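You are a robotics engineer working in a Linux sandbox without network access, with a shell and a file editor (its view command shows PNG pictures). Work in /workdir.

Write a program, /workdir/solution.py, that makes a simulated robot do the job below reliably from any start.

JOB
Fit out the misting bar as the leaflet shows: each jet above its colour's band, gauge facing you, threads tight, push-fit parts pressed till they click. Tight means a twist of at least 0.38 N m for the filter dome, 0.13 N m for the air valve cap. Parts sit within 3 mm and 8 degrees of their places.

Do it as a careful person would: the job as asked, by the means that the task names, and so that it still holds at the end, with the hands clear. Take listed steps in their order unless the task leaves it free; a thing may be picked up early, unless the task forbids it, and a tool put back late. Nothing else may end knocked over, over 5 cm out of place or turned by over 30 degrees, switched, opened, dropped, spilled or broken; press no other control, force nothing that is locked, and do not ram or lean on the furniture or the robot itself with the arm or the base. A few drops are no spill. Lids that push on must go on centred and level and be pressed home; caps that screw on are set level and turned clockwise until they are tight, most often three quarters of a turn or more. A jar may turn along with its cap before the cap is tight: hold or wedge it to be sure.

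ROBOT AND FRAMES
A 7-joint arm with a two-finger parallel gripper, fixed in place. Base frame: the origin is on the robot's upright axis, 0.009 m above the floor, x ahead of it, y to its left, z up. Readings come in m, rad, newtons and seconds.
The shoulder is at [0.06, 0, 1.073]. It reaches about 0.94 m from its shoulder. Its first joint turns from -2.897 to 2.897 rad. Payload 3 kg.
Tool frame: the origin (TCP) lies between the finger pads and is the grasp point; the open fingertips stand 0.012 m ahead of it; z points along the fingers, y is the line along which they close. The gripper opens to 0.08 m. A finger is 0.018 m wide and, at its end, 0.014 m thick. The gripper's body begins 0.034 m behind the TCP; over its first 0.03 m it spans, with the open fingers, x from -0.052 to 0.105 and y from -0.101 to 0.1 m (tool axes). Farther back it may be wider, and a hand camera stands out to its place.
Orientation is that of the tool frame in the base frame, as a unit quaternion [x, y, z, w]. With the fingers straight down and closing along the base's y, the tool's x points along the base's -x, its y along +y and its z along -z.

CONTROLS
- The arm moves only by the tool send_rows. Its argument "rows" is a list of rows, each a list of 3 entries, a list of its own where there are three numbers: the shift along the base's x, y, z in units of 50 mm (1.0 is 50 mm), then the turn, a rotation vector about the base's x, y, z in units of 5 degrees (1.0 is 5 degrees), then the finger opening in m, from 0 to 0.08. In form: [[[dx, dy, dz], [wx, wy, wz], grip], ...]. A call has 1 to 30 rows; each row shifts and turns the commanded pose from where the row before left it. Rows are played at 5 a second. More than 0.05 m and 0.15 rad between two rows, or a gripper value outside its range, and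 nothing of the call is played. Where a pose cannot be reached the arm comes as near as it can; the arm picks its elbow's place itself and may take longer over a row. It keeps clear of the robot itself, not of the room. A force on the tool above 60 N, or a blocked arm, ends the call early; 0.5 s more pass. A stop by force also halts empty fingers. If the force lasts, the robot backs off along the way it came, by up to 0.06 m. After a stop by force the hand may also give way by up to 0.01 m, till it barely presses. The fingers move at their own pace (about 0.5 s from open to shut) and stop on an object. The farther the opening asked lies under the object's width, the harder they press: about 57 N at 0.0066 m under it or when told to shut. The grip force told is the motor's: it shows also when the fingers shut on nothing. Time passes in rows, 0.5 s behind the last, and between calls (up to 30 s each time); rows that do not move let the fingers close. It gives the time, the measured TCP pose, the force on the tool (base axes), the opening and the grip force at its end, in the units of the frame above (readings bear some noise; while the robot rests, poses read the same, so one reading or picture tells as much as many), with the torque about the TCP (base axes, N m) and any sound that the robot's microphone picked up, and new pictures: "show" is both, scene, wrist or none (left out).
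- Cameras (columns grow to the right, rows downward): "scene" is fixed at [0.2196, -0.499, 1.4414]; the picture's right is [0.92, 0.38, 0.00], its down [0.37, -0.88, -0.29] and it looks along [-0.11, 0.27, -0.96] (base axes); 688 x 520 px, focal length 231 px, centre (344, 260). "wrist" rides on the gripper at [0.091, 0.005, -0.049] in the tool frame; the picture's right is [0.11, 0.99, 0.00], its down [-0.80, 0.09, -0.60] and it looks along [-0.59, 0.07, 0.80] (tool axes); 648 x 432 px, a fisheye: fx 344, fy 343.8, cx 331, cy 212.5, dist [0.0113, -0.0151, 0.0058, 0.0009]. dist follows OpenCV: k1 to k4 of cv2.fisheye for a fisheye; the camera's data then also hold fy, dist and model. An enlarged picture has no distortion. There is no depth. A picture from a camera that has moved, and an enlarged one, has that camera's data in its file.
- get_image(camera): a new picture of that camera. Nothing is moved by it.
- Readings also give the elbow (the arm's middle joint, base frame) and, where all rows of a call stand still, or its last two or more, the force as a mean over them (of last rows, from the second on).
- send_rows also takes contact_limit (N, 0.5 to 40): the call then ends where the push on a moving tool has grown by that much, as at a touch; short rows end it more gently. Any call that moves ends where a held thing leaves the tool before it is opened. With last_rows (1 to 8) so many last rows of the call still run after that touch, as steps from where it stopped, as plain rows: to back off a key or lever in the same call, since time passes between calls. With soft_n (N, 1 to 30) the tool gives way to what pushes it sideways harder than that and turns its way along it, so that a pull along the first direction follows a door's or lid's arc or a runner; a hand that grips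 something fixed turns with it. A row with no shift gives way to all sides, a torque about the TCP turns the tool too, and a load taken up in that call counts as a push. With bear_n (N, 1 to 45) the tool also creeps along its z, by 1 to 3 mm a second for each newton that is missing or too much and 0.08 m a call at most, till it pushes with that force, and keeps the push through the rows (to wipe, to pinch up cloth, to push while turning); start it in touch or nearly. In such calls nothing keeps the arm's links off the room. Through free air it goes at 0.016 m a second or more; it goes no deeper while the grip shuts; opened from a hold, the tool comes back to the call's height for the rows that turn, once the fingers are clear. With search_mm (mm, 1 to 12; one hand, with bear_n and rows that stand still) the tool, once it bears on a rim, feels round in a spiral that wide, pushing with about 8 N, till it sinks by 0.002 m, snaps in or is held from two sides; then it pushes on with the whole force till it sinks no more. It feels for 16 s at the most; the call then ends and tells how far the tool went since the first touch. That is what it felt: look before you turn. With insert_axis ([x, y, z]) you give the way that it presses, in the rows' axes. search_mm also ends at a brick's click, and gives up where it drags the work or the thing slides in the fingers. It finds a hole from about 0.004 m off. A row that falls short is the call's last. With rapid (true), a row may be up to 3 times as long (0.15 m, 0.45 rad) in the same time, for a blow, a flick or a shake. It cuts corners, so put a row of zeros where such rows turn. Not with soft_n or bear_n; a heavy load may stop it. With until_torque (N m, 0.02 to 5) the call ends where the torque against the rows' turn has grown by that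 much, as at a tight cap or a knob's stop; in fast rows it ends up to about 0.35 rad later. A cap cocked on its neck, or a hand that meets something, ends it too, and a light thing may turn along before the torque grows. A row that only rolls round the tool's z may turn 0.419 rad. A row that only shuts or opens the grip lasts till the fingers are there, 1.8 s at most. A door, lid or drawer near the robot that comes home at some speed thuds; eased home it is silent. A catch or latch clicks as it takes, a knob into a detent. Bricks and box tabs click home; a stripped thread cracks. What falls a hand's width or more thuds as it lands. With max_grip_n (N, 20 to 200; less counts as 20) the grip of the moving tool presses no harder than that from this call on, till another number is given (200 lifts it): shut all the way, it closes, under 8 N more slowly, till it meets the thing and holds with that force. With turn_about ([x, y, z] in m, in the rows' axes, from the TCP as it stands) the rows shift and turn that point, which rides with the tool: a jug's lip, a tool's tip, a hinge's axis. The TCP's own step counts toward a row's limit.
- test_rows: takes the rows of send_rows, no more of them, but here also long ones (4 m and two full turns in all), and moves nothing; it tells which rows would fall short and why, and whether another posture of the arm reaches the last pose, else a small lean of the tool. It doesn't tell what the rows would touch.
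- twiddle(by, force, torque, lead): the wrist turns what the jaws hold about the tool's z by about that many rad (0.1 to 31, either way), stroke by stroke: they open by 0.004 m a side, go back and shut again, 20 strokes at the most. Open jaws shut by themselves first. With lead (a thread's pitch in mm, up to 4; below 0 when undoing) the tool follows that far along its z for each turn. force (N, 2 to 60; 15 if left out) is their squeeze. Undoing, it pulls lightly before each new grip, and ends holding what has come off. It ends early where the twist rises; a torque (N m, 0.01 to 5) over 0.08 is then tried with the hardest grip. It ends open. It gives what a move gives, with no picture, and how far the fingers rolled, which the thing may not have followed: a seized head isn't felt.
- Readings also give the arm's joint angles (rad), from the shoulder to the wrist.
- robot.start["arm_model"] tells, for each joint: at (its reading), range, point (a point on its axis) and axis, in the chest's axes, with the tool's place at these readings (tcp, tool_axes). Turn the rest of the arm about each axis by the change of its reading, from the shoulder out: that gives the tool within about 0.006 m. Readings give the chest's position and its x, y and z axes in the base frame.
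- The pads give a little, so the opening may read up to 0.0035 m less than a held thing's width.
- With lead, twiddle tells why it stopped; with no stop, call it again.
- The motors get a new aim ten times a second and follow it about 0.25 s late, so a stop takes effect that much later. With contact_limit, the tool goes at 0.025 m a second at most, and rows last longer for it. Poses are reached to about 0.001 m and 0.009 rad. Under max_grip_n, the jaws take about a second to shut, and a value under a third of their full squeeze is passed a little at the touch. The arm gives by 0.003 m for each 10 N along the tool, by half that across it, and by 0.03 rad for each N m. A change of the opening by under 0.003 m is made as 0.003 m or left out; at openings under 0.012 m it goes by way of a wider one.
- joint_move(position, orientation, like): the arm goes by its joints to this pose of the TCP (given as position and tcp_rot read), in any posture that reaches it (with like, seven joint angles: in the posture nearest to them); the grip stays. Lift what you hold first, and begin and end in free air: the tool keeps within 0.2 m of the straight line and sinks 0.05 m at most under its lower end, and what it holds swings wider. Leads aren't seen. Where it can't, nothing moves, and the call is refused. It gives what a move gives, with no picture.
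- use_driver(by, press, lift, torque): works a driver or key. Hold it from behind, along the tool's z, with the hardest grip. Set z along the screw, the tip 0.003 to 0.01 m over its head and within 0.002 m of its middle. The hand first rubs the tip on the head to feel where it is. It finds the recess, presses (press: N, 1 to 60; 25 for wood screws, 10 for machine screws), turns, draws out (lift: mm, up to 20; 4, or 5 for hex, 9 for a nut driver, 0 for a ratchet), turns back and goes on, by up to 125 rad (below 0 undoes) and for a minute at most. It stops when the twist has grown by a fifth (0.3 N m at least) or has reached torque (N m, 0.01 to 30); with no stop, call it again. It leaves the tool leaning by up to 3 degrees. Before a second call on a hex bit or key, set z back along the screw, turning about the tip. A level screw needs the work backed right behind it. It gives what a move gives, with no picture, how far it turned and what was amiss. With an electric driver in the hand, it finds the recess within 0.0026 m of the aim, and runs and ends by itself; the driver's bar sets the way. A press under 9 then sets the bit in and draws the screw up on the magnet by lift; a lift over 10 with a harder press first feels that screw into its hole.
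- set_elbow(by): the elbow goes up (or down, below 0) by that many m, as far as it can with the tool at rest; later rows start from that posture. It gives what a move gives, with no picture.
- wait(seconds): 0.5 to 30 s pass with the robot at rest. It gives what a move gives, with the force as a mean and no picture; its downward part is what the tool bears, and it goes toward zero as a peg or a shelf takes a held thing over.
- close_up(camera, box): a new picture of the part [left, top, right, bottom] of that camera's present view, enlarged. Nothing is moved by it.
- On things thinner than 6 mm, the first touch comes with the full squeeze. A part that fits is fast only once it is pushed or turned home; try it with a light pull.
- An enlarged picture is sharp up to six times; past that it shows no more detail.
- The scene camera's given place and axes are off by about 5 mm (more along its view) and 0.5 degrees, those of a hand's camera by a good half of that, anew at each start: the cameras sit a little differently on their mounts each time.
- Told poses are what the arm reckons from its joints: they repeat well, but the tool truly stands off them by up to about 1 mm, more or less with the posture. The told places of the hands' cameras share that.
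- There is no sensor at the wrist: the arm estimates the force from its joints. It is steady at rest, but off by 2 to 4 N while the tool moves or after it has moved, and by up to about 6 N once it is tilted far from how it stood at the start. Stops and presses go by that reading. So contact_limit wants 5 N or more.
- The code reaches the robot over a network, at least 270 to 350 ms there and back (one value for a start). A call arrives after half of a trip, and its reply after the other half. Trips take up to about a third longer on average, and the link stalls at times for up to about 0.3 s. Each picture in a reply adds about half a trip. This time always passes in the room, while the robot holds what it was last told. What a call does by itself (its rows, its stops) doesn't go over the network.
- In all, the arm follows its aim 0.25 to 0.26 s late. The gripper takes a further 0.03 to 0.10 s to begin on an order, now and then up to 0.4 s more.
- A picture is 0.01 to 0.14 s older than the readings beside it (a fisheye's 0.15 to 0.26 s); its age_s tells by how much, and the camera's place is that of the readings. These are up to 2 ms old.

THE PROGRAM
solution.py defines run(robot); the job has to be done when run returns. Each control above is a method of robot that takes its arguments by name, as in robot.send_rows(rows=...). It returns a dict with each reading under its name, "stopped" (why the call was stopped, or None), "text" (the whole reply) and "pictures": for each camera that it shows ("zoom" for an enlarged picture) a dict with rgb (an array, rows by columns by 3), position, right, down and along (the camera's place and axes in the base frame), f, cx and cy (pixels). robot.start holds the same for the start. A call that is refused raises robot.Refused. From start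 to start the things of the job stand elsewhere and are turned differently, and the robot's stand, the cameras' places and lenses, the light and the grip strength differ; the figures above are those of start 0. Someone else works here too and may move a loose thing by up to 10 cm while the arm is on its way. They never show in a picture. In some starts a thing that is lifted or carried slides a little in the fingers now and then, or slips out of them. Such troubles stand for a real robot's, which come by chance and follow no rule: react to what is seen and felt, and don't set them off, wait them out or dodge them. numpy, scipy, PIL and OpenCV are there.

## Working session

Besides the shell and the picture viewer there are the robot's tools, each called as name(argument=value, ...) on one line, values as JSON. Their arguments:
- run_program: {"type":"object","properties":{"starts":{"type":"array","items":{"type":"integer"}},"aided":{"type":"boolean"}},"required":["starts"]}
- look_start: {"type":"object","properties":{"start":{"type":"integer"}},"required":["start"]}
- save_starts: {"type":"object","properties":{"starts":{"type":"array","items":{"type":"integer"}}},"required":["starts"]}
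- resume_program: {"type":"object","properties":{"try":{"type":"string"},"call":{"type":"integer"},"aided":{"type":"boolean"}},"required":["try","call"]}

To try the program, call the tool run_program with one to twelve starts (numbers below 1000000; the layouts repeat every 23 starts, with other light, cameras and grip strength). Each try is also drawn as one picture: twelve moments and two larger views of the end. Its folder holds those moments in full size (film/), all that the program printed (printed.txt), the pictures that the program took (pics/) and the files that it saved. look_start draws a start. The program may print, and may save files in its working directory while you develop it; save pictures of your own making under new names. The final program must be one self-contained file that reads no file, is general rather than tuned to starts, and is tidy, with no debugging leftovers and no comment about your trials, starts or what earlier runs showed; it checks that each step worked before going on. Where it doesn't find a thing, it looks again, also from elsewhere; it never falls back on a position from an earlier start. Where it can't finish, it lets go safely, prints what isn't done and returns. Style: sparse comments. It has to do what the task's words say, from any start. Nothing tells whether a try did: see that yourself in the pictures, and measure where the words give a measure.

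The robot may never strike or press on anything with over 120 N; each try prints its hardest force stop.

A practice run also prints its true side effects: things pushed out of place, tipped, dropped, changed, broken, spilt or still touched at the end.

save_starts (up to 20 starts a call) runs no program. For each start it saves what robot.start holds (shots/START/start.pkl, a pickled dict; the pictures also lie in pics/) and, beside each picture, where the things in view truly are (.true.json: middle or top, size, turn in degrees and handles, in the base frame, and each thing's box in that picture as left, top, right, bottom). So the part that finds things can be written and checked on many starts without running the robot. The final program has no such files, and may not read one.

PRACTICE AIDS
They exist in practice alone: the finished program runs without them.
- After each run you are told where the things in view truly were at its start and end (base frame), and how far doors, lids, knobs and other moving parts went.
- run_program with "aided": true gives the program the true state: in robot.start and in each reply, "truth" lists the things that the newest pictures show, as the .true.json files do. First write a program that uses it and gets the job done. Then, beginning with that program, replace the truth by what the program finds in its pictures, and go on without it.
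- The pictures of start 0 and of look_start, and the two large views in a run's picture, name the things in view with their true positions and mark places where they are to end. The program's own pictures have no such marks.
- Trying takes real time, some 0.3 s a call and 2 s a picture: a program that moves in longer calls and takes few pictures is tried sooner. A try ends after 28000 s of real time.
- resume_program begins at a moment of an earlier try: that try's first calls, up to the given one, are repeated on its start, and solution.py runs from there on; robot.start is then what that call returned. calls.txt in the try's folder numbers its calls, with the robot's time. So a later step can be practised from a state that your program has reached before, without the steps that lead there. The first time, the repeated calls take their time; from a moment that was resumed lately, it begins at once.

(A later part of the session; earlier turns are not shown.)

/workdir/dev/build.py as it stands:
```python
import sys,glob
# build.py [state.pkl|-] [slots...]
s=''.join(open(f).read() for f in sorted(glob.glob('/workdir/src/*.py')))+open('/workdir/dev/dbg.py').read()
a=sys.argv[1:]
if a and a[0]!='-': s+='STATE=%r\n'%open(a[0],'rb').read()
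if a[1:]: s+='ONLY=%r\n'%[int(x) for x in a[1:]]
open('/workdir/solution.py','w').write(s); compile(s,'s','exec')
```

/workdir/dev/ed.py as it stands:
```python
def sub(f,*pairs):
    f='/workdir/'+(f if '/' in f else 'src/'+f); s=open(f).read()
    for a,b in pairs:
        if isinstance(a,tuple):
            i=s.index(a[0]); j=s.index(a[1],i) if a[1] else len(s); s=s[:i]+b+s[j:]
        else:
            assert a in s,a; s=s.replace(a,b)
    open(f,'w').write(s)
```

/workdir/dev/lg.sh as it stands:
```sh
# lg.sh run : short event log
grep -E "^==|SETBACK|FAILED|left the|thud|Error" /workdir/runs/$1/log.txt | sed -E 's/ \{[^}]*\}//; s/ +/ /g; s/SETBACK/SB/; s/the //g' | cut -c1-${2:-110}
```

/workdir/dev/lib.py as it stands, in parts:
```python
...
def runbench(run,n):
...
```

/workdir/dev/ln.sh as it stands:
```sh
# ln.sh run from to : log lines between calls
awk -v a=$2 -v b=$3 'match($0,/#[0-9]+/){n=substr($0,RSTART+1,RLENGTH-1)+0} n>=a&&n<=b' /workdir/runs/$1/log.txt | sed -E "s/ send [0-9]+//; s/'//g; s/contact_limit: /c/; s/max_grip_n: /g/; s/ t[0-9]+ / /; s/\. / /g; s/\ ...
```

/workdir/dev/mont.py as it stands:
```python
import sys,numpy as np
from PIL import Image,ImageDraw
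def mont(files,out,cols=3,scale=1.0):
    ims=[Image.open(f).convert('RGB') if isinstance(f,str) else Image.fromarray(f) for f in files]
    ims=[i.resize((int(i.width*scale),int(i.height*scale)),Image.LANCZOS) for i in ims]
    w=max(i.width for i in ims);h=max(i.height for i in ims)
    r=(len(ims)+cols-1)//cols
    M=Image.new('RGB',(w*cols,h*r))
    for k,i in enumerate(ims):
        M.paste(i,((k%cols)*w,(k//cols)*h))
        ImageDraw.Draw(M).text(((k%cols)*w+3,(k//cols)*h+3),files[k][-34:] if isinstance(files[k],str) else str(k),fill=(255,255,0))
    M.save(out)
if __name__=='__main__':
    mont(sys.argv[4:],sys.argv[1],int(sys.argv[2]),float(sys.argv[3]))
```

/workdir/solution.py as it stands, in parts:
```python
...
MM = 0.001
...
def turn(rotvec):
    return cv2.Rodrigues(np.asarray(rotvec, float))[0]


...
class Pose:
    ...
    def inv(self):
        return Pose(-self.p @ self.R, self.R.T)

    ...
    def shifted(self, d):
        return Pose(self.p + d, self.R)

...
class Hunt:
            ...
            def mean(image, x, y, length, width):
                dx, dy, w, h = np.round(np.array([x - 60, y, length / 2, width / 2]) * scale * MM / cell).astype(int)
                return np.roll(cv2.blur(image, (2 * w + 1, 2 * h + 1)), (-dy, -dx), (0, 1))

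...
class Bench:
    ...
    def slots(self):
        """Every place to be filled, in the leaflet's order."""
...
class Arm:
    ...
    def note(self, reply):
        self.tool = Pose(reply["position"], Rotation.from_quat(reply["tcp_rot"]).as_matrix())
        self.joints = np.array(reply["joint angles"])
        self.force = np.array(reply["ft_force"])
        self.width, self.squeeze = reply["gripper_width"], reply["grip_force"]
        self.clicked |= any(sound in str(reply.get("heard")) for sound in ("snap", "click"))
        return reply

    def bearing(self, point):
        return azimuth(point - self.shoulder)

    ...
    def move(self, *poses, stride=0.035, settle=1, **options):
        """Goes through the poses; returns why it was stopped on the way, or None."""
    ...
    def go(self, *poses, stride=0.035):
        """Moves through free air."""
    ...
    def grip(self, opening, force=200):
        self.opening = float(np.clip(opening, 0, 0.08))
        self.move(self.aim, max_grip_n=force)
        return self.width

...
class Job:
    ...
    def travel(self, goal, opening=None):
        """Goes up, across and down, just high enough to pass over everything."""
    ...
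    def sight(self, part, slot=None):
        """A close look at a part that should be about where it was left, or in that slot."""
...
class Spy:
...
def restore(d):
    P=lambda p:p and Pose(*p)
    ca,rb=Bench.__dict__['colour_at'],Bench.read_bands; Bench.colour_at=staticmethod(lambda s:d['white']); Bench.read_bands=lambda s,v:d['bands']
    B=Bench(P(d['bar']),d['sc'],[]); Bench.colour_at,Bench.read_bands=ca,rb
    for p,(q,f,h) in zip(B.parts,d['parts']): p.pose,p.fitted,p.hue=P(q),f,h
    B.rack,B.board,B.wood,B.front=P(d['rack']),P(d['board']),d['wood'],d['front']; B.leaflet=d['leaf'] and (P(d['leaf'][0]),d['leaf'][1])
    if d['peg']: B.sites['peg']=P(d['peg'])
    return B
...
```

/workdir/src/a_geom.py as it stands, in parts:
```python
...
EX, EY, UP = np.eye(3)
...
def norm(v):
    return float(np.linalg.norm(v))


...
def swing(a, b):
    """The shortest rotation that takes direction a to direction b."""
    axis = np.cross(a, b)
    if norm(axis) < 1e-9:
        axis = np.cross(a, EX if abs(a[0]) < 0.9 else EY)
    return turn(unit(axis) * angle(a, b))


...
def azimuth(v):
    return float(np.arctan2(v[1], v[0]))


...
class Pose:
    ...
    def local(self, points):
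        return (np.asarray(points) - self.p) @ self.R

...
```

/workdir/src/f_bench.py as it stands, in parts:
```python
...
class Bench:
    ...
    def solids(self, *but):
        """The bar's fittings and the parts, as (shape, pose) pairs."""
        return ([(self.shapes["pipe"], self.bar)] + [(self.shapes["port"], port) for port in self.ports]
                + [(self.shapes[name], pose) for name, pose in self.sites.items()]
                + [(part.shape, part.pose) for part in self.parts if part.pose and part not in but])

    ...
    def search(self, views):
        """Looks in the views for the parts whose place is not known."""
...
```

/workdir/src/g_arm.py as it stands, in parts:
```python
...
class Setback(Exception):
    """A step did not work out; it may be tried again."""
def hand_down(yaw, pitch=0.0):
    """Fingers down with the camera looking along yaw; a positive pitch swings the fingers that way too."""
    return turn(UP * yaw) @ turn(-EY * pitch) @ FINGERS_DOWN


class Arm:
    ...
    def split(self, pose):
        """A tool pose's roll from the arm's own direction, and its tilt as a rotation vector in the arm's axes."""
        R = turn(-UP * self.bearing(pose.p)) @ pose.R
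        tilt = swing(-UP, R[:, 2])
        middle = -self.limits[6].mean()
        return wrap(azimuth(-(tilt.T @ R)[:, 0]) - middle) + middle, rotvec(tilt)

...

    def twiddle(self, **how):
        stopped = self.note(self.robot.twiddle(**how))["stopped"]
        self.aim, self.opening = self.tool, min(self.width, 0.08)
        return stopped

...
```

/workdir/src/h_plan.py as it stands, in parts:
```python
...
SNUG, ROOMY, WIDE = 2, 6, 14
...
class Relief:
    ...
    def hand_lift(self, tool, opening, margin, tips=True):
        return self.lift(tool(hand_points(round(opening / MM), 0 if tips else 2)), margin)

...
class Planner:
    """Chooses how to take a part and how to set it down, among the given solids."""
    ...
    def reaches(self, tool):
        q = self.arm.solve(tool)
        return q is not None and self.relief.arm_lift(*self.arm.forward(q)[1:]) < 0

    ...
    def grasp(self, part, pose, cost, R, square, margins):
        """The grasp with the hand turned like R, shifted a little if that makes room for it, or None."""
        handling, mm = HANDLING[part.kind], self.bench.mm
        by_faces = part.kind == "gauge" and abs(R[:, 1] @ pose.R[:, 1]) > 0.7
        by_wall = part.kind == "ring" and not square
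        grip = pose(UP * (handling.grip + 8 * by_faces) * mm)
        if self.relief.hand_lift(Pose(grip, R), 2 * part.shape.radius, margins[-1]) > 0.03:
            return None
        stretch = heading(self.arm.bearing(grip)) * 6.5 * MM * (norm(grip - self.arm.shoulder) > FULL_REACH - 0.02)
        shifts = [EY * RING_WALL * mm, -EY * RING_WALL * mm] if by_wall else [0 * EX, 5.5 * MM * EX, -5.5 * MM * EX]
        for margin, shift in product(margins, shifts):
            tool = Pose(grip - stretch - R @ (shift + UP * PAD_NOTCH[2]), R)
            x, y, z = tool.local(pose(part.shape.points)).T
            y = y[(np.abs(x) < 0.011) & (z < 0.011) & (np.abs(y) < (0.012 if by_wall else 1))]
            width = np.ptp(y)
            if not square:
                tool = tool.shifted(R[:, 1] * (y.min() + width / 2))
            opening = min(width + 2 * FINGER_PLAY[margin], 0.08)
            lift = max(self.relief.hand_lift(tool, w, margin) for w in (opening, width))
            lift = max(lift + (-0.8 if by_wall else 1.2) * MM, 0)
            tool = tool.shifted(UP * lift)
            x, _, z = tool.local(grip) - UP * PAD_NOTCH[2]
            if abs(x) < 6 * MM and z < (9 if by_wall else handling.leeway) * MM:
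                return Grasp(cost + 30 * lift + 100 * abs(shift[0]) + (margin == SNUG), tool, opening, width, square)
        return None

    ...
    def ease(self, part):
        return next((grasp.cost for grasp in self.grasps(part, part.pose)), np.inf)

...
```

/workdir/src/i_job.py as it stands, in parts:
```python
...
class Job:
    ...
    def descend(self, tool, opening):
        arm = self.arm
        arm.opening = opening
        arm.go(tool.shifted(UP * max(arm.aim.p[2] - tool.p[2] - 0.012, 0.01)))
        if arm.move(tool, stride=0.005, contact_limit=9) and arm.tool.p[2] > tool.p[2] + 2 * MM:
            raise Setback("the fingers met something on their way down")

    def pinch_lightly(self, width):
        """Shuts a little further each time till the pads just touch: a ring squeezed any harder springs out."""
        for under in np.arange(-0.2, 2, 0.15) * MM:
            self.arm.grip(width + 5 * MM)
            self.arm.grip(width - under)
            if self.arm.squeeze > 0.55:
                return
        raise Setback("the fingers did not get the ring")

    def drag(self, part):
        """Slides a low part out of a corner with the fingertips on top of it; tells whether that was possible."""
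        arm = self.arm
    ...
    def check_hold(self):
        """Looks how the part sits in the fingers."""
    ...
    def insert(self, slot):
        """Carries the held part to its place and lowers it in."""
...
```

run_program(starts=[1,3,4,5,6,9])

```text
start 1: the program ran to its end; ended at 454 s after 207 calls; force stops 0; side effects: none; picture: runs/030_start1/film.png
truly, at the start (base frame, m): seal ring middle [0.265, 0.566, 0.762], turned -55.0 degrees; valve float middle [0.676, -0.024, 0.754], turned -133.0 degrees; mesh cartridge middle [0.337, 0.347, 0.765], turned 17.0 degrees; filter dome middle [0.316, 0.749, 0.761], turned 34.0 degrees; air valve cap middle [0.186, 0.586, 0.748], turned -34.0 degrees; small pressure gauge middle [0.677, 0.148, 0.747], turned 104.0 degrees; mist riser middle [0.505, 0.283, 0.779], turned -109.0 degrees; mist riser middle [0.537, 0.235, 0.779], turned -86.0 degrees; mist riser middle [0.568, 0.187, 0.779], turned 159.0 degrees; mist riser middle [0.6, 0.139, 0.779], turned 16.0 degrees; blue jet middle [0.482, 0.407, 0.745], turned -155.0 degrees; orange jet middle [0.765, 0.276, 0.745], turned -88.0 degrees; green jet middle [0.501, 0.098, 0.745], turned 180.0 degrees; red jet middle [0.546, -0.02, 0.745], turned 63.0 degrees; mist spreader middle [0.414, 0.491, 0.745], turned -144.0 degrees; mist spreader middle [0.464, 0.117, 0.745], turned -6.0 degrees
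truly, at the end (base frame, m): seal ring middle [0.265, 0.566, 0.762], turned -55.0 degrees; mesh cartridge middle [0.482, 0.556, 0.823], turned 14.0 degrees; filter dome middle [0.316, 0.749, 0.761], turned 34.0 degrees; air valve cap middle [0.186, 0.586, 0.748], turned -34.0 degrees; small pressure gauge middle [0.677, 0.148, 0.747], turned 104.0 degrees; mist riser middle [0.505, 0.283, 0.779], turned -109.0 degrees; mist riser middle [0.537, 0.235, 0.779], turned -86.0 degrees; mist riser middle [0.568, 0.187, 0.779], turned 159.0 degrees; mist riser middle [0.6, 0.139, 0.779], turned 16.0 degrees; blue jet middle [0.482, 0.407, 0.745], turned -155.0 degrees; green jet middle [0.501, 0.098, 0.745], turned 180.0 degrees; red jet middle [0.546, -0.02, 0.745], turned 63.0 degrees; mist spreader middle [0.414, 0.491, 0.745], turned -144.0 degrees; mist spreader middle [0.666, 0.398, 0.745], turned -84.0 degrees; mist spreader middle [0.464, 0.117, 0.745], turned -6.0 degrees; gauge block middle [0.291, 0.545, 0.752], turned -38.0 degrees
there is no room to grip the ring
there is no room to grip the ring
there is no room to grip the ring
there is no room to grip the ring
there is no room to grip the ring
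there is no room to grip the ring
there is no room to grip the ring
there is no room to grip the ring
there is no room to grip the ring
there is no room to grip the ring
there is no room to grip the ring
there is no room to grip the ring
there is no room to grip the ring
FAILED ring
the cartridge does not go into its place

start 3: the program ran to its end; ended at 219 s after 95 calls; force stops 0; side effects: none; picture: runs/030_start3/film.png
truly, at the start (base frame, m): seal ring middle [0.166, 0.582, 0.774], turned -35.0 degrees; valve float middle [0.824, 0.191, 0.765], turned 90.0 degrees; mesh cartridge middle [0.426, 0.494, 0.777], turned 105.0 degrees; filter dome middle [0.064, 0.715, 0.772], turned -63.0 degrees; air valve cap middle [0.311, 0.552, 0.76], turned -58.0 degrees; small pressure gauge middle [0.309, 0.452, 0.758], turned -59.0 degrees; mist riser middle [0.49, 0.378, 0.791], turned -175.0 degrees; mist riser middle [0.544, 0.352, 0.791], turned -165.0 degrees; mist riser middle [0.597, 0.327, 0.791], turned -59.0 degrees; mist riser middle [0.651, 0.301, 0.791], turned -27.0 degrees; blue jet middle [0.771, 0.436, 0.756], turned 178.0 degrees; orange jet middle [0.635, 0.166, 0.756], turned -147.0 degrees; green jet middle [0.425, 0.272, 0.756], turned -25.0 degrees; red jet middle [0.775, 0.338, 0.756], turned 69.0 degrees; mist spreader middle [0.33, 0.363, 0.756], turned -57.0 degrees; mist spreader middle [0.457, 0.427, 0.756], turned -145.0 degrees
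truly, at the end (base frame, m): seal ring middle [0.338, 0.67, 0.807], turned -68.0 degrees; mesh cartridge middle [0.339, 0.671, 0.837], turned 116.0 degrees; filter dome middle [0.064, 0.715, 0.772], turned -63.0 degrees; air valve cap middle [0.311, 0.552, 0.76], turned -58.0 degrees; small pressure gauge middle [0.309, 0.452, 0.758], turned -59.0 degrees; mist riser middle [0.49, 0.378, 0.791], turned -175.0 degrees; mist riser middle [0.544, 0.352, 0.791], turned -165.0 degrees; mist riser middle [0.597, 0.327, 0.791], turned -59.0 degrees; mist riser middle [0.651, 0.301, 0.791], turned -27.0 degrees; blue jet middle [0.771, 0.436, 0.756], turned 178.0 degrees; orange jet middle [0.635, 0.166, 0.756], turned -147.0 degrees; green jet middle [0.425, 0.272, 0.756], turned -25.0 degrees; red jet middle [0.775, 0.338, 0.756], turned 69.0 degrees; mist spreader middle [0.457, 0.427, 0.756], turned -145.0 degrees; mist spreader middle [0.375, 0.403, 0.756], turned 96.0 degrees; mist spreader middle [0.387, 0.453, 0.756], turned -6.0 degrees
the spreader sits askew in the fingers

start 4: the program ran to its end; ended at 205 s after 88 calls; force stops 0; side effects: none; picture: runs/030_start4/film.png
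truly, at the start (base frame, m): seal ring middle [0.352, 0.424, 0.767], turned 98.0 degrees; valve float middle [0.916, 0.115, 0.758], turned 69.0 degrees; mesh cartridge middle [0.523, 0.174, 0.77], turned -152.0 degrees; filter dome middle [0.5, 0.26, 0.765], turned -122.0 degrees; air valve cap middle [0.721, -0.138, 0.753], turned -141.0 degrees; small pressure gauge middle [0.377, 0.638, 0.752], turned 70.0 degrees; mist riser middle [0.562, 0.12, 0.783], turned -58.0 degrees; mist riser middle [0.595, 0.075, 0.783], turned -51.0 degrees; mist riser middle [0.628, 0.029, 0.783], turned 117.0 degrees; mist riser middle [0.661, -0.016, 0.783], turned 173.0 degrees; blue jet middle [0.373, 0.273, 0.749], turned 155.0 degrees; orange jet middle [0.837, 0.043, 0.749], turned -124.0 degrees; green jet middle [0.926, -0.022, 0.749], turned 94.0 degrees; red jet middle [0.722, 0.328, 0.749], turned -97.0 degrees; mist spreader middle [0.742, 0.032, 0.75], turned 137.0 degrees; mist spreader middle [0.653, 0.118, 0.75], turned -59.0 degrees
truly, at the end (base frame, m): seal ring middle [0.572, 0.448, 0.798], turned 159.0 degrees; mesh cartridge middle [0.572, 0.448, 0.826], turned -121.0 degrees; filter dome middle [0.5, 0.26, 0.765], turned -122.0 degrees; air valve cap middle [0.721, -0.138, 0.753], turned -141.0 degrees; small pressure gauge middle [0.377, 0.638, 0.752], turned 70.0 degrees; mist riser middle [0.628, 0.029, 0.783], turned 117.0 degrees; mist riser middle [0.661, -0.016, 0.783], turned 173.0 degrees; blue jet middle [0.373, 0.273, 0.749], turned 155.0 degrees; orange jet middle [0.837, 0.043, 0.749], turned -124.0 degrees; green jet middle [0.926, -0.022, 0.749], turned 94.0 degrees; red jet middle [0.709, 0.404, 0.749], turned 11.0 degrees; mist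 spreader middle [0.474, 0.572, 0.75], turned -50.0 degrees; gauge block middle [0.366, 0.394, 0.757], turned -66.0 degrees; leaflet middle [0.811, 0.548, 0.866], turned -47.0 degrees; misting parts block middle [0.587, 0.034, 0.749], turned -54.0 degrees
the red jet is not where it was expected

start 5: the program ran to its end; ended at 241 s after 110 calls; force stops 0; side effects: none; picture: runs/030_start5/film.png
truly, at the start (base frame, m): seal ring middle [0.236, 0.414, 0.762], turned 1.0 degrees; valve float middle [0.705, -0.029, 0.753], turned -30.0 degrees; mesh cartridge middle [0.412, 0.301, 0.766], turned 119.0 degrees; filter dome middle [0.257, 0.231, 0.76], turned -86.0 degrees; air valve cap middle [0.797, -0.128, 0.747], turned 127.0 degrees; small pressure gauge middle [0.335, 0.332, 0.769], turned -96.0 degrees; mist riser middle [0.514, 0.133, 0.781], turned 48.0 degrees; mist riser middle [0.547, 0.077, 0.781], turned 23.0 degrees; mist riser middle [0.58, 0.021, 0.781], turned 65.0 degrees; mist riser middle [0.613, -0.035, 0.781], turned 82.0 degrees; blue jet middle [0.763, -0.058, 0.742], turned -169.0 degrees; orange jet middle [0.567, -0.144, 0.742], turned -73.0 degrees; green jet middle [0.504, 0.28, 0.751], turned 65.0 degrees; red jet middle [0.441, -0.011, 0.742], turned -19.0 degrees; mist spreader middle [0.459, 0.217, 0.743], turned 28.0 degrees; mist spreader middle [0.397, 0.028, 0.743], turned 101.0 degrees
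truly, at the end (base frame, m): seal ring middle [0.438, 0.433, 0.798], turned -24.0 degrees; mesh cartridge middle [0.439, 0.434, 0.831], turned 139.0 degrees; filter dome middle [0.257, 0.231, 0.76], turned -86.0 degrees; small pressure gauge middle [0.335, 0.332, 0.769], turned -96.0 degrees; green jet middle [0.31, 0.508, 0.742], turned -86.0 degrees; mist spreader middle [0.459, 0.217, 0.743], turned 28.0 degrees; mist spreader middle [0.384, 0.55, 0.743], turned -176.0 degrees; mist spreader middle [0.395, 0.386, 0.743], turned 115.0 degrees; gauge block middle [0.273, 0.409, 0.751], turned -9.0 degrees; leaflet middle [0.755, 0.317, 0.861], turned -39.0 degrees; misting parts block middle [0.533, 0.031, 0.742], turned -59.0 degrees

start 6: the program ran to its end; ended at 464 s after 221 calls; force stops 0; side effects: none; picture: runs/030_start6/film.png
truly, at the start (base frame, m): seal ring middle [0.167, 0.58, 0.759], turned 95.0 degrees; valve float middle [0.084, 0.56, 0.751], turned -94.0 degrees; mesh cartridge middle [0.206, 0.659, 0.762], turned 42.0 degrees; filter dome middle [0.161, 0.709, 0.757], turned 23.0 degrees; air valve cap middle [0.705, 0.212, 0.746], turned 139.0 degrees; small pressure gauge middle [0.299, 0.461, 0.744], turned 175.0 degrees; mist riser middle [0.396, 0.363, 0.775], turned -131.0 degrees; mist riser middle [0.412, 0.31, 0.775], turned 2.0 degrees; mist riser middle [0.429, 0.256, 0.775], turned 145.0 degrees; mist riser middle [0.446, 0.203, 0.775], turned 136.0 degrees; blue jet middle [0.393, 0.53, 0.749], turned 68.0 degrees; orange jet middle [0.184, 0.436, 0.742], turned 93.0 degrees; green jet middle [0.647, 0.3, 0.742], turned -135.0 degrees; red jet middle [0.682, 0.327, 0.742], turned 127.0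 degrees; mist spreader middle [0.446, 0.364, 0.743], turned 28.0 degrees; mist spreader middle [0.587, 0.166, 0.743], turned -162.0 degrees
truly, at the end (base frame, m): seal ring middle [0.167, 0.58, 0.759], turned 95.0 degrees; valve float middle [0.548, 0.364, 0.799], turned -133.0 degrees; mesh cartridge middle [0.33, 0.661, 0.818], turned 34.0 degrees; filter dome middle [0.161, 0.709, 0.757], turned 23.0 degrees; air valve cap middle [0.705, 0.212, 0.746], turned 139.0 degrees; small pressure gauge middle [0.299, 0.461, 0.744], turned 175.0 degrees; blue jet middle [0.236, 0.668, 0.742], turned -98.0 degrees; orange jet middle [0.184, 0.436, 0.742], turned 93.0 degrees; green jet middle [0.647, 0.3, 0.742], turned -135.0 degrees; red jet middle [0.682, 0.327, 0.742], turned 127.0 degrees; mist spreader middle [0.301, 0.552, 0.743], turned -138.0 degrees; mist spreader middle [0.116, 0.666, 0.743], turned -155.0 degrees; gauge block middle [0.178, 0.548, 0.749], turned -71.0 degrees; leaflet middle [0.562, 0.71, 0.858], turned -51.0 degrees; misting parts block middle [0.392, 0.274, 0.741], turned -73.0 degrees
the fingers met something on their way down
the fingers met something on their way down
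the fingers met something on their way down
the fingers met something on their way down
the fingers met something on their way down
the fingers met something on their way down
the fingers met something on their way down
the fingers met something on their way down
the fingers met something on their way down
the fingers met something on their way down
the fingers met something on their way down
the fingers met something on their way down
the fingers met something on their way down
FAILED ring

start 9: the program ran to its end; ended at 861 s after 419 calls; force stops 0; side effects: none; picture: runs/030_start9/film.png
truly, at the start (base frame, m): seal ring middle [0.197, 0.564, 0.765], turned 119.0 degrees; valve float middle [0.751, 0.277, 0.756], turned 105.0 degrees; mesh cartridge middle [0.302, 0.615, 0.768], turned 166.0 degrees; filter dome middle [0.253, 0.795, 0.763], turned 77.0 degrees; air valve cap middle [0.443, 0.434, 0.75], turned -41.0 degrees; small pressure gauge middle [0.147, 0.764, 0.749], turned 1.0 degrees; mist riser middle [0.49, 0.391, 0.783], turned 136.0 degrees; mist riser middle [0.529, 0.344, 0.783], turned 84.0 degrees; mist riser middle [0.568, 0.297, 0.783], turned -20.0 degrees; mist riser middle [0.607, 0.25, 0.783], turned 122.0 degrees; blue jet middle [0.664, 0.247, 0.746], turned 13.0 degrees; orange jet middle [0.327, 0.439, 0.746], turned 51.0 degrees; green jet middle [0.71, 0.137, 0.746], turned -63.0 degrees; red jet middle [0.378, 0.269, 0.746], turned -167.0 degrees; mist spreader middle [0.397, 0.458, 0.747], turned 168.0 degrees; mist spreader middle [0.33, 0.536, 0.747], turned -178.0 degrees
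truly, at the end (base frame, m): seal ring middle [0.302, 0.626, 0.739], turned 129.0 degrees; mesh cartridge middle [0.375, 0.681, 0.829], turned 164.0 degrees; filter dome middle [0.253, 0.795, 0.763], turned 77.0 degrees; air valve cap middle [0.443, 0.434, 0.75], turned -41.0 degrees; small pressure gauge middle [0.147, 0.764, 0.749], turned 1.0 degrees; mist riser middle [0.49, 0.391, 0.783], turned 136.0 degrees; mist riser middle [0.529, 0.344, 0.783], turned 84.0 degrees; mist riser middle [0.568, 0.297, 0.783], turned -20.0 degrees; mist riser middle [0.607, 0.25, 0.783], turned 122.0 degrees; mist spreader middle [0.397, 0.458, 0.747], turned 168.0 degrees; mist spreader middle [0.33, 0.536, 0.747], turned -178.0 degrees; mist spreader middle [0.385, 0.58, 0.747], turned 180.0 degrees; gauge block middle [0.216, 0.534, 0.754], turned -58.0 degrees; leaflet middle [0.646, 0.729, 0.876], turned -35.0 degrees; misting parts block middle [0.524, 0.3, 0.746], turned -50.0 degrees
the float is not where it was expected
the ring has slipped out of the fingers
the ring has slipped out of the fingers
the ring has slipped out of the fingers
the ring has slipped out of the fingers
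the ring has slipped out of the fingers
the ring has slipped out of the fingers
the ring is not to be found
the ring is not to be found
FAILED ring
```

```bash
cd /workdir && sh dev/ln.sh 030_start6 0 999 | grep -A9 -m1 "slot 1 ring" | cut -c1-120; echo; cat > /tmp/b.py <<'E'
import sys,re; sys.path.insert(0,'/workdir/dev')
from lib import *
for s in (1,6):
    run=f'030_start{s}'; n=int(re.search(r'== #(\d+) slot 1 ',open(f'runs/{run}/log.txt').read())[1])
    B,A=runbench(run,n); p=B.parts[1]; P=Planner(A,B,B.solids(p))
    print(n,B.mm,B.bar.local(p.pose.p),p.pose.axis,B.board and (B.bar.local(B.board.p),np.degrees(azimuth(B.board.R[:,0]))),P.ease(p))
    print([(q.name,(B.bar.local(q.pose.p)*1e3).round()) for q in B.parts if q.pose and norm(q.pose.p-p.pose.p)<.12])
E
python /tmp/b.py; ls runs/030_start6/*see_ring* | head -2
```

```text
== #59 slot 1 ring [-157.5 -179.1 23.1] tilt 30.6 az -3
 #60 [-144.7 -160.3 66.3] F [ 1 -0 2] w44.5 g0.2 
 sight#61 ring 0.94 [-156.3 -179.8 23.4] tilt 0.1 az 111 moved [ 1.2 -0.7 0.3]
 #62 [-141.9 -164.1 71.7] F [1 1 0] w44.5 g0.1 
 sight#63 ring 0.97 [-156.5 -179.5 23.5] tilt 0.2 az 138 moved [-0.2 0.3 0.1]
 #64 [-141.8 -164.3 59.8] F [-0 0 1] w21.6 g0.0 
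 #65 {c9} [-141.8 -164 42.6] F [-1 1 1] w21.6 g0.0 TOUCH 
SB advance fingers met something on their way down
 #66 {g200} [-141.8 -164 42.7] F [-1 1 2] w21.6 g0.0 
 #67 [-142.1 -164.5 74.5] F [-0 1 -0] w21.6 g0.0 

49 0.000956218366877613 [-0.2568 -0.1762  0.0264] [-0.0677  0.0877  0.9938] (array([-0.2568, -0.1762,  0.    ]), np.float64(-37.500000000000014)) inf
[('ring', array([-257., -176.,   26.])), ('cap', array([-318., -231.,   -2.])), ('spreader', array([-232., -257.,   -0.]))]
59 0.0009343689278454075 [-0.1575 -0.1791  0.0231] [ 0.2782 -0.4267  0.8605] None -0.1129900714561142
[('ring', array([-158., -179.,   23.])), ('cartridge', array([-198., -102.,   -0.])), ('spreader', array([-257., -169.,   -0.])), ('blue jet', array([ -89., -155.,    8.]))]
runs/030_start6/d061_see_ring.jpg
runs/030_start6/d063_see_ring.jpg
```

```bash
cd /workdir && cat > /tmp/b.py <<'E'
import sys,re; sys.path.insert(0,'/workdir/dev')
from lib import *
B,A=runbench('030_start1',49); p=B.parts[1]; P=Planner(A,B,B.solids(p))
print(B.leaflet and (B.bar.local(B.leaflet[0].p), np.degrees(azimuth(B.leaflet[0].R[:,0]@B.bar.R)), B.leaflet[1]), B.rack and B.bar.local(B.rack.p))
print([(q.name,(B.bar.local(q.pose.p)*1e3).round() if q.pose else None) for q in B.parts if not q.pose or norm(q.pose.p-p.pose.p)<.2])
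for po in (p.pose,Pose(p.pose.p),Pose(p.pose.p-UP*.0025)):
  for k in (0,6):
    R=swing(UP,po.axis)@hand_down(k*np.pi/12); g=P.grasp(p,po,0,R,True,(ROOMY,SNUG)); t=Pose(po.p+UP*.0037,R)
    print(g and g.cost, P.relief.hand_lift(t,.057,SNUG),P.relief.hand_lift(t,.0505,SNUG), P.reaches(t))
E
python /tmp/b.py; sh dev/lg.sh 030_start9 | grep -A40 -m1 "slot 1 " | cut -c1-100
```

```text
(array([-0.1245,  0.1718,  0.    ]), np.float64(7.000000000000001), np.float64(0.42)) [ 0.1974 -0.1297  0.    ]
[('ring', array([-257., -176.,   26.])), ('cap', array([-318., -231.,   -2.])), ('spreader', array([-232., -257.,   -0.])), ('spreader', array([-113.,  -93.,   -1.]))]
None 0.0014267594388682747 0.008541972375408102 True
None 0.0007681221143863715 0.007959558935756061 True
None -0.0027919799665930833 0.005813986377882663 True
None -0.0027919799665930833 0.005813986377882663 True
None -0.00029197996659313663 0.00831398637788261 True
None -0.00029197996659313663 0.00831398637788261 True
== #53 slot 1 ring [-172.7 -209. 24.4] tilt 0.9 az 16
 #78 send 9 t156 [-171.1 -208.6 41.6] F [-0. 1. 0.] w52.6 g1.2 stopped in row 5: held thing left too
SB check_hold ring has slipped out of fingers
== #82 slot 1 ring None
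 #101 send 9 t196 [-172.4 -209.8 40.5] F [ 2. -1. -0.] w53.3 g1.1 stopped in row 4: held thing left 
SB check_hold ring has slipped out of fingers
== #105 slot 1 ring None
 #138 send 9 t256 [-171.7 -209.8 43.7] F [ 0. -1. -1.] w52.2 g0.7 stopped in row 5: held thing left 
SB check_hold ring has slipped out of fingers
== #159 slot 1 ring [-172.4 -209.5 24.5] tilt 0.4 az 139
 #188 send 9 t348 [-171.9 -209.8 48.5] F [-1. -2. 0.] w52.2 g0.2 stopped in row 5: held thing left t
SB check_hold ring has slipped out of fingers
== #192 slot 1 ring None
 #229 send 9 t415 [-171.5 -208.9 43.4] F [ 1. -1. -0.] w52.2 g1.5 stopped in row 5: held thing left 
SB check_hold ring has slipped out of fingers
== #236 slot 1 ring None
 #271 send 9 t488 [-172.5 -209.3 42. ] F [ 0. -1. -2.] w52.2 g1.8 stopped in row 5: held thing left 
SB check_hold ring has slipped out of fingers
== #294 slot 1 ring None
SB advance ring is not to be found
== #349 slot 1 ring None
SB advance ring is not to be found
FAILED ring
== #402 slot 2 cartridge [-138.2 -97.2 -0.2] tilt 0.1 az 76
```

```bash
cd /workdir && cat > dev/ring.py <<'E'
import re,glob,sys
for f in sorted(glob.glob(f'/workdir/runs/{sys.argv[1]}*/log.txt')):
    print(f.split('/')[-2]); on=False; out=[]; k=0
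    for l in open(f):
        if l.startswith('=='):
            if on: print('  ',' '.join(out))
            on=' ring' in l; out=[l.split()[1]]; k=0
        if not on: continue
        m=re.search(r'#(\d+) send \d+ (\{.*\})? t\d+ \[(.*?)\] F \[(.*?)\] w([\d.-]+) g([\d.-]+)(.*)',l)
        if m:
            if 'contact_limit\': 9' in l: k=1; out.append('z%s:'%m[3].split()[2]); G=[]
            elif k and 'max_grip' in l: G.append(m[5]+'/'+m[6])
            elif k: out+=['n%d'%(len(G)//2)]+G[1::2][-3:]+['| up',m[3].split()[2]+':'+m[5]+'/'+m[6]+'!'*('left' in l)]; k=0
            elif 'left' in l: out.append('left@%s g%s'%(m[3].split(),m[6]))
        m=re.search(r'hold#\d+ ring ([\d.]+) d \[(.*?)\] rot \[(.*?)\]',l)
        if m: out.append('H%s d%s r%s'%(m[1],[round(float(x)) for x in m[2].split()],[round(float(x)) for x in m[3].split()][:2]))
        if 'seat#' in l: out.append('SEAT '+l.split()[2]+l.split('moved')[1].strip())
    if on: print('  ',' '.join(out))
E
python dev/ring.py 030_start[3459]
```

```text
030_start3
   #62 z29.4: n2 52.7/0.0 52.4/2.5 | up 49.3:51.8/0.3 H0.94 d[-1, 0, 8] r[-1, 0] H0.92 d[0, 0, 0] r[0, 0] SEAT 0.98[ 0.   0.  -0.8]
030_start4
   #51 z29.9: n1 49.6/1.1 | up 50.3:49.6/1.5 H0.96 d[-1, 0, 0] r[0, 0] H0.95 d[0, 0, 0] r[0, 0] SEAT 0.94[-0.4 -0.1 -1.2]
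030_start5
   #59 z30.5: n10 56.4/0.0 56.4/0.0 56.1/1.8 | up 50.9:56.1/1.9 H0.94 d[0, 0, 0] r[0, 0] H0.94 d[0, 0, 0] r[0, 0] SEAT 0.95[-0.3 -0.1 -0.9]
030_start9
   #53 z30.5: n9 53.3/0.1 53.3/0.1 53.3/4.3 | up 41.6:52.6/1.2! H0.01 d[0, 0, 0] r[0, 0]
   #82 z30.: n5 54.0/0.2 54.0/0.0 53.6/4.1 | up 40.5:53.3/1.1! H0.02 d[0, 0, 0] r[0, 0]
   #105 z30.1: n12 52.9/0.1 52.9/0.0 52.9/5.0 | up 43.7:52.2/0.7! H0.01 d[0, 0, 0] r[0, 0]
   #159 z35.7: n12 52.9/0.1 52.9/0.2 52.9/5.0 | up 48.5:52.2/0.2! H0.01 d[0, 0, 0] r[0, 0]
   #192 z29.9: n12 52.9/0.0 52.9/0.1 52.6/4.8 | up 43.4:52.2/1.5! H0.93 d[-2, 0, 8] r[0, -1] H0.00 d[0, 0, 0] r[0, 0]
   #236 z30.: n12 52.9/0.0 52.9/0.0 52.6/4.2 | up 42.:52.2/1.8! H0.94 d[-1, 0, 4] r[0, 0] H0.00 d[0, 0, 0] r[0, 0]
   #294
   #349
```

```bash
cd /workdir && cat > dev/x5.py <<'E'

def run(robot):
    robot=Spy(robot); job=Job(robot)
    d=pickle.loads(STATE); job.bench=B=restore(d); job.arm.mount=d['mount']; job.slots=B.slots(); arm=job.arm
    part=B.parts[1]; D=52.8*B.mm; print('D',D)
    try:
        R=hand_down(arm.bearing(part.pose.p)); job.travel(Pose(part.pose.p+UP*.05,R),.07); job.sight(part)
        def pinch(u):
            arm.grip(D+5*MM); arm.grip(D-u*MM); return arm.squeeze
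        for z,yaw in ((5,0),(3.7,0),(6.5,0),(8.5,0),(5,.07),(5,.14),(5,.21)):
            tool=Pose(part.pose.p+UP*z*MM,turn(UP*yaw)@R); arm.grip(D+.012); arm.go(tool.shifted(UP*.012)); arm.move(tool,stride=.003)
            u=0
            while pinch(u)<.55 and u<2.5: u+=.2
            us=u-.2+np.arange(0,8)*.035
            print('z%.1f yaw%.2f u%.2f:'%((arm.tool.p[2]-part.pose.p[2])*1e3,yaw,u),' '.join('%.1f'%pinch(x) for x in us),'w%.1f'%(arm.width*1e3))
    except Exception: print(traceback.format_exc()[-300:])
E
python dev/build.py runs/030_start9/s053.pkl && cat dev/x5.py >> solution.py; sed -n 53,55p runs/030_start9/calls.txt | cut -c1-100
```

```text
53 114.2 s close_up
54 121.0 s send_rows
55 121.3 s close_up
```

resume_program(try="030_start9", call=53)

```text
start 9: the program ran to its end; ended at 372 s after 176 calls; force stops 0; side effects: the hand isn't clear of mb seal; picture: runs/031_start9/film.png
truly, at the start (base frame, m): seal ring middle [0.197, 0.564, 0.765], turned 119.0 degrees; valve float middle [0.751, 0.277, 0.756], turned 105.0 degrees; mesh cartridge middle [0.302, 0.615, 0.768], turned 166.0 degrees; filter dome middle [0.253, 0.795, 0.763], turned 77.0 degrees; air valve cap middle [0.443, 0.434, 0.75], turned -41.0 degrees; small pressure gauge middle [0.147, 0.764, 0.749], turned 1.0 degrees; mist riser middle [0.49, 0.391, 0.783], turned 136.0 degrees; mist riser middle [0.529, 0.344, 0.783], turned 84.0 degrees; mist riser middle [0.568, 0.297, 0.783], turned -20.0 degrees; mist riser middle [0.607, 0.25, 0.783], turned 122.0 degrees; blue jet middle [0.664, 0.247, 0.746], turned 13.0 degrees; orange jet middle [0.327, 0.439, 0.746], turned 51.0 degrees; green jet middle [0.71, 0.137, 0.746], turned -63.0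 degrees; red jet middle [0.378, 0.269, 0.746], turned -167.0 degrees; mist spreader middle [0.397, 0.458, 0.747], turned 168.0 degrees; mist spreader middle [0.33, 0.536, 0.747], turned -178.0 degrees
truly, at the end (base frame, m): seal ring middle [0.198, 0.564, 0.765], turned 118.0 degrees; mesh cartridge middle [0.302, 0.615, 0.768], turned 166.0 degrees; filter dome middle [0.253, 0.795, 0.763], turned 77.0 degrees; air valve cap middle [0.443, 0.434, 0.75], turned -41.0 degrees; small pressure gauge middle [0.147, 0.764, 0.749], turned 1.0 degrees; mist riser middle [0.49, 0.391, 0.783], turned 136.0 degrees; mist riser middle [0.529, 0.344, 0.783], turned 84.0 degrees; mist riser middle [0.568, 0.297, 0.783], turned -20.0 degrees; mist riser middle [0.607, 0.25, 0.783], turned 122.0 degrees; mist spreader middle [0.33, 0.536, 0.747], turned -178.0 degrees; mist spreader middle [0.385, 0.58, 0.747], turned 180.0 degrees; gauge block middle [0.216, 0.534, 0.754], turned -58.0 degrees; misting parts block middle [0.524, 0.3, 0.746], turned -50.0 degrees
D 0.05387223204608727
z5.1 yaw0.00 u0.00: 0.7 0.6 0.5 0.1 0.1 0.2 0.1 0.0 w54.0
z3.6 yaw0.00 u0.00: 0.0 0.0 0.0 0.0 0.0 0.1 0.0 0.1 w54.0
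z6.7 yaw0.00 u0.60: 1.0 0.3 0.3 5.4 1.3 4.9 61.2 60.5 w52.6
z8.4 yaw0.00 u0.00: 0.2 0.4 0.1 0.2 0.0 0.1 0.1 0.1 w54.0
z4.7 yaw0.07 u0.60: 1.1 0.1 0.2 0.5 0.0 0.0 0.1 0.0 w53.6
z5.0 yaw0.14 u1.00: 1.1 0.1 0.4 0.0 0.0 0.0 0.1 0.0 w52.9
z5.3 yaw0.21 u0.40: 0.6 0.8 0.2 0.0 0.0 0.0 0.0 0.2 w53.6
```

```bash
cd /workdir && cat > dev/x5.py <<'E'

def run(robot):
    robot=Spy(robot); job=Job(robot)
    d=pickle.loads(STATE); job.bench=B=restore(d); job.arm.mount=d['mount']; job.slots=B.slots(); arm=job.arm
    part=B.parts[1]; D=52.8*B.mm; print('D',D)
    try:
        R=hand_down(arm.bearing(part.pose.p)); job.travel(Pose(part.pose.p+UP*.05,R),.07); job.sight(part)
        def pinch(u):
            arm.grip(D+5*MM,20); arm.grip(D-u*MM,20); return arm.squeeze
        for z,x in [(z,0) for z in (3.4,4.2,5,5.8,6.6,7.5,9,10.5,12)]+[(5,5),(9,5)]:
            tool=Pose(part.pose.p+UP*z*MM+R[:,0]*x*MM,R); arm.grip(D+.012); arm.go(tool.shifted(UP*.012)); arm.move(tool,stride=.003)
            u,h=1.,.8; o=[]
            for _ in range(6):
                g=pinch(u); o.append('%.2f:%.1f'%(u,g)); u+=h*(1 if g<1.5 else -1); h/=2
            print('z%.1f x%d u%.2f:'%((arm.tool.p[2]-part.pose.p[2])*1e3,x,u),*o,'w%.1f'%(arm.width*1e3))
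    except Exception: print(traceback.format_exc()[-300:])
E
python dev/build.py runs/030_start9/s053.pkl && cat dev/x5.py >> solution.py
```

```text
(no output)
```

resume_program(try="030_start9", call=53)

```text
start 9: the program ran to its end; ended at 374 s after 175 calls; force stops 0; side effects: the hand isn't clear of mb seal; picture: runs/032_start9/film.png
truly, at the start (base frame, m): seal ring middle [0.197, 0.564, 0.765], turned 119.0 degrees; valve float middle [0.751, 0.277, 0.756], turned 105.0 degrees; mesh cartridge middle [0.302, 0.615, 0.768], turned 166.0 degrees; filter dome middle [0.253, 0.795, 0.763], turned 77.0 degrees; air valve cap middle [0.443, 0.434, 0.75], turned -41.0 degrees; small pressure gauge middle [0.147, 0.764, 0.749], turned 1.0 degrees; mist riser middle [0.49, 0.391, 0.783], turned 136.0 degrees; mist riser middle [0.529, 0.344, 0.783], turned 84.0 degrees; mist riser middle [0.568, 0.297, 0.783], turned -20.0 degrees; mist riser middle [0.607, 0.25, 0.783], turned 122.0 degrees; blue jet middle [0.664, 0.247, 0.746], turned 13.0 degrees; orange jet middle [0.327, 0.439, 0.746], turned 51.0 degrees; green jet middle [0.71, 0.137, 0.746], turned -63.0 degrees; red jet middle [0.378, 0.269, 0.746], turned -167.0 degrees; mist spreader middle [0.397, 0.458, 0.747], turned 168.0 degrees; mist spreader middle [0.33, 0.536, 0.747], turned -178.0 degrees
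truly, at the end (base frame, m): seal ring middle [0.197, 0.564, 0.765], turned 117.0 degrees; mesh cartridge middle [0.302, 0.615, 0.768], turned 166.0 degrees; filter dome middle [0.253, 0.795, 0.763], turned 77.0 degrees; air valve cap middle [0.443, 0.434, 0.75], turned -41.0 degrees; small pressure gauge middle [0.147, 0.764, 0.749], turned 1.0 degrees; mist riser middle [0.49, 0.391, 0.783], turned 136.0 degrees; mist riser middle [0.529, 0.344, 0.783], turned 84.0 degrees; mist riser middle [0.568, 0.297, 0.783], turned -20.0 degrees; mist riser middle [0.607, 0.25, 0.783], turned 122.0 degrees; orange jet middle [0.327, 0.439, 0.746], turned 51.0 degrees; mist spreader middle [0.397, 0.458, 0.747], turned 168.0 degrees; mist spreader middle [0.33, 0.536, 0.747], turned -178.0 degrees; mist spreader middle [0.385, 0.58, 0.747], turned 180.0 degrees; gauge block middle [0.216, 0.534, 0.754], turned -58.0 degrees; misting parts block middle [0.524, 0.3, 0.746], turned -50.0 degrees
D 0.05387223204608727
z3.4 x0 u-0.03: 1.00:61.3 0.20:2.7 -0.20:0.0 -0.00:3.8 -0.10:0.0 -0.05:0.0 w55.8
z4.1 x0 u0.22: 1.00:61.5 0.20:0.1 0.60:14.7 0.40:3.0 0.30:5.7 0.25:6.2 w53.6
z5.0 x0 u0.32: 1.00:61.6 0.20:0.1 0.60:6.7 0.40:6.7 0.30:0.5 0.35:5.1 w53.6
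z6.0 x0 u-0.03: 1.00:61.4 0.20:2.5 -0.20:0.1 -0.00:5.0 -0.10:0.4 -0.05:0.1 w54.0
z6.7 x0 u1.02: 1.00:0.1 1.80:25.7 1.40:8.7 1.20:7.1 1.10:5.0 1.05:6.1 w53.6
z7.5 x0 u1.02: 1.00:0.0 1.80:12.7 1.40:8.4 1.20:6.7 1.10:6.5 1.05:6.1 w53.6
z8.4 x0 u0.22: 1.00:61.9 0.20:0.6 0.60:4.6 0.40:6.5 0.30:6.1 0.25:6.7 w53.6
z10.5 x0 u0.27: 1.00:61.5 0.20:0.1 0.60:6.5 0.40:6.3 0.30:6.3 0.25:0.8 w53.6
z12.1 x0 u1.02: 1.00:0.0 1.80:7.8 1.40:62.1 1.20:60.8 1.10:60.6 1.05:60.3 w52.2
z5.4 x5 u1.02: 1.00:0.1 1.80:8.4 1.40:63.4 1.20:7.0 1.10:6.8 1.05:6.7 w53.3
z9.4 x5 u-0.03: 1.00:59.8 0.20:1.5 -0.20:0.1 -0.00:4.7 -0.10:0.1 -0.05:0.1 w55.4
```

```bash
cd /workdir && cat > dev/x5.py <<'E'

def run(robot):
    robot=Spy(robot); job=Job(robot)
    d=pickle.loads(STATE); job.bench=B=restore(d); job.arm.mount=d['mount']; job.slots=B.slots(); arm=job.arm
    part=B.parts[1]; D=52.8*B.mm; print('D',D)
    try:
        R=hand_down(arm.bearing(part.pose.p)); job.travel(Pose(part.pose.p+UP*.05,R),.07); job.sight(part)
        rd=lambda:'%.1f/%.1f'%((D-arm.width)*1e3,arm.squeeze)
        tool=Pose(part.pose.p+UP*4.5*MM,R); arm.grip(D+.012); arm.go(tool.shifted(UP*.012)); arm.move(tool,stride=.003)
        for f,wide in ((200,5),(20,5),(200,12)):
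            print('force',f,'from',wide)
            for u in (-.4,-.1,.2,.5,.8,1.1):
                arm.grip(D+wide*MM,f); a=rd(); arm.note(robot.wait(seconds=1)); a=rd(); arm.grip(D-u*MM,f); o=[rd()]
                for _ in range(3): arm.note(robot.wait(seconds=.5)); o.append(rd())
                print('%.1f:'%u,a,*o)
    except Exception: print(traceback.format_exc()[-300:])
E
python dev/build.py runs/030_start9/s053.pkl && cat dev/x5.py >> solution.py
```

```text
(no output)
```

resume_program(try="030_start9", call=53)

```text
start 9: the program ran to its end; ended at 289 s after 114 calls; force stops 0; side effects: mb seal is still touched; picture: runs/033_start9/film.png
truly, at the start (base frame, m): seal ring middle [0.197, 0.564, 0.765], turned 119.0 degrees; valve float middle [0.751, 0.277, 0.756], turned 105.0 degrees; mesh cartridge middle [0.302, 0.615, 0.768], turned 166.0 degrees; filter dome middle [0.253, 0.795, 0.763], turned 77.0 degrees; air valve cap middle [0.443, 0.434, 0.75], turned -41.0 degrees; small pressure gauge middle [0.147, 0.764, 0.749], turned 1.0 degrees; mist riser middle [0.49, 0.391, 0.783], turned 136.0 degrees; mist riser middle [0.529, 0.344, 0.783], turned 84.0 degrees; mist riser middle [0.568, 0.297, 0.783], turned -20.0 degrees; mist riser middle [0.607, 0.25, 0.783], turned 122.0 degrees; blue jet middle [0.664, 0.247, 0.746], turned 13.0 degrees; orange jet middle [0.327, 0.439, 0.746], turned 51.0 degrees; green jet middle [0.71, 0.137, 0.746], turned -63.0 degrees; red jet middle [0.378, 0.269, 0.746], turned -167.0 degrees; mist spreader middle [0.397, 0.458, 0.747], turned 168.0 degrees; mist spreader middle [0.33, 0.536, 0.747], turned -178.0 degrees
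truly, at the end (base frame, m): seal ring middle [0.197, 0.564, 0.765], turned 118.0 degrees; mesh cartridge middle [0.302, 0.615, 0.768], turned 166.0 degrees; filter dome middle [0.253, 0.795, 0.763], turned 77.0 degrees; air valve cap middle [0.443, 0.434, 0.75], turned -41.0 degrees; small pressure gauge middle [0.147, 0.764, 0.749], turned 1.0 degrees; mist riser middle [0.49, 0.391, 0.783], turned 136.0 degrees; mist riser middle [0.529, 0.344, 0.783], turned 84.0 degrees; mist riser middle [0.568, 0.297, 0.783], turned -20.0 degrees; mist riser middle [0.607, 0.25, 0.783], turned 122.0 degrees; mist spreader middle [0.33, 0.536, 0.747], turned -178.0 degrees; mist spreader middle [0.385, 0.58, 0.747], turned 180.0 degrees; gauge block middle [0.216, 0.534, 0.754], turned -58.0 degrees; misting parts block middle [0.524, 0.3, 0.746], turned -50.0 degrees
D 0.05387223204608727
force 200 from 5
-0.4: -5.5/0.0 -0.5/0.1 -0.5/0.0 -0.5/0.0 -0.5/0.0
-0.1: -5.5/0.2 -0.5/0.0 -0.5/0.0 -0.5/0.1 -0.5/0.0
0.2: -5.5/0.0 0.3/2.6 0.3/2.2 0.3/2.2 0.3/2.1
0.5: -4.8/0.1 0.3/1.0 0.3/1.0 0.3/1.1 0.3/0.7
0.8: -4.8/0.1 0.3/4.2 0.3/4.8 0.3/4.5 0.3/4.8
1.1: -4.8/0.1 0.3/6.1 0.3/6.5 0.3/6.1 0.3/5.6
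force 20 from 5
-0.4: -4.4/0.1 -1.5/0.2 -1.5/0.1 -1.5/0.0 -1.5/0.1
-0.1: -4.4/0.1 -1.5/0.0 -1.5/0.1 -1.5/0.1 -1.5/0.1
0.2: -4.4/0.1 -1.5/0.0 -1.5/0.0 -1.5/0.0 -1.5/0.0
0.5: -4.4/0.1 0.6/5.8 0.6/7.0 0.6/5.7 0.6/6.7
0.8: -4.4/0.1 0.6/6.0 0.6/6.3 0.6/6.7 0.6/7.2
1.1: -4.4/0.0 0.6/7.0 0.6/6.3 0.6/6.4 0.6/6.7
force 200 from 12
-0.4: -11.6/0.0 -0.5/0.1 -0.5/0.0 -0.5/0.1 -0.5/0.0
-0.1: -11.6/0.0 -0.5/0.1 -0.5/0.0 -0.5/0.1 -0.5/0.0
0.2: -11.6/0.1 0.3/2.0 0.3/1.5 0.3/1.7 0.3/2.4
0.5: -12.0/0.1 0.3/0.4 0.3/0.6 0.3/0.7 0.3/1.0
0.8: -12.0/0.0 0.3/4.4 0.3/4.2 0.3/4.4 0.3/4.6
1.1: -11.6/0.1 0.3/6.2 0.3/6.1 0.3/5.8 0.3/6.2
```

```bash
cd /workdir/dev && cat > /tmp/e.py <<'E'
import sys; sys.path.insert(0,'/workdir/dev')
from ed import sub
sub('i_job.py',
(('    def pinch_lightly','        raise Setback("the fingers did not get the ring")'),'''    def pinch_lightly(self, width):
        """Shuts again and again till the pads just touch: a ring squeezed any harder buckles and springs out."""
        arm, aim = self.arm, width + 0.2 * MM
        for _ in range(45):
            arm.grip(width + 5 * MM)
            arm.grip(aim)
            squeeze = arm.mean_squeeze() if 0.4 < arm.squeeze < 2.2 else arm.squeeze
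            if 0.6 < squeeze < 1.8:
                return
            aim += 0.17 * MM if squeeze > 1 else -0.11 * MM
'''))
sub('g_arm.py',
("    def twiddle(self","""    def mean_squeeze(self):
        return np.mean([self.note(self.robot.wait(seconds=0.5))["grip_force"] for _ in range(3)])

    def twiddle(self"""))
sub('h_plan.py',
("for w in (opening, width))","for w in (opening, width + 0.01 * (part.kind == \"ring\")))"))
E
python /tmp/e.py; cd ..; cat > dev/x5.py <<'E'

def run(robot):
    robot=Spy(robot); job=Job(robot)
    d=pickle.loads(STATE); job.bench=B=restore(d); job.arm.mount=d['mount']; job.slots=B.slots(); arm=job.arm
    part=B.parts[1]; D=52.8*B.mm; print('D',D)
    try:
        R=hand_down(arm.bearing(part.pose.p)); job.travel(Pose(part.pose.p+UP*.05,R),.07); job.sight(part); home=part.pose
        rd=lambda:'%.1f/%.1f'%((D-arm.width)*1e3,arm.mean_squeeze())
        for k in range(9):
            tool=Pose(home.p+UP*4.3*MM,turn(UP*.05*k)@R); job.descend(tool,D+.014); n=NP[0]
            job.pinch_lightly(D); print('calls',NP[0]-n,rd(),end=' ')
            job.held,job.hold,job.span=part,tool.inv()*home,arm.width
            try:
                arm.go(arm.aim.shifted(UP*.02),stride=.003); job.check_hold(); print('up',rd(),'%.1f'%(job.hold.p[2]*1e3),end=' ')
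                arm.go(*[tool.shifted(UP*z) for z in (.05,.02,.05,.02)],stride=.01); job.check_hold(); print('shaken',rd(),'%.1f'%(job.hold.p[2]*1e3))
            except Setback as e: print(e)
            arm.move(tool.shifted(UP*.001),stride=.003); arm.grip(D+.014); arm.go(tool.shifted(UP*.02))
    except Exception: print(traceback.format_exc()[-300:])
E
python dev/build.py runs/030_start9/s053.pkl && cat dev/x5.py >> solution.py
```

```text
(no output)
```

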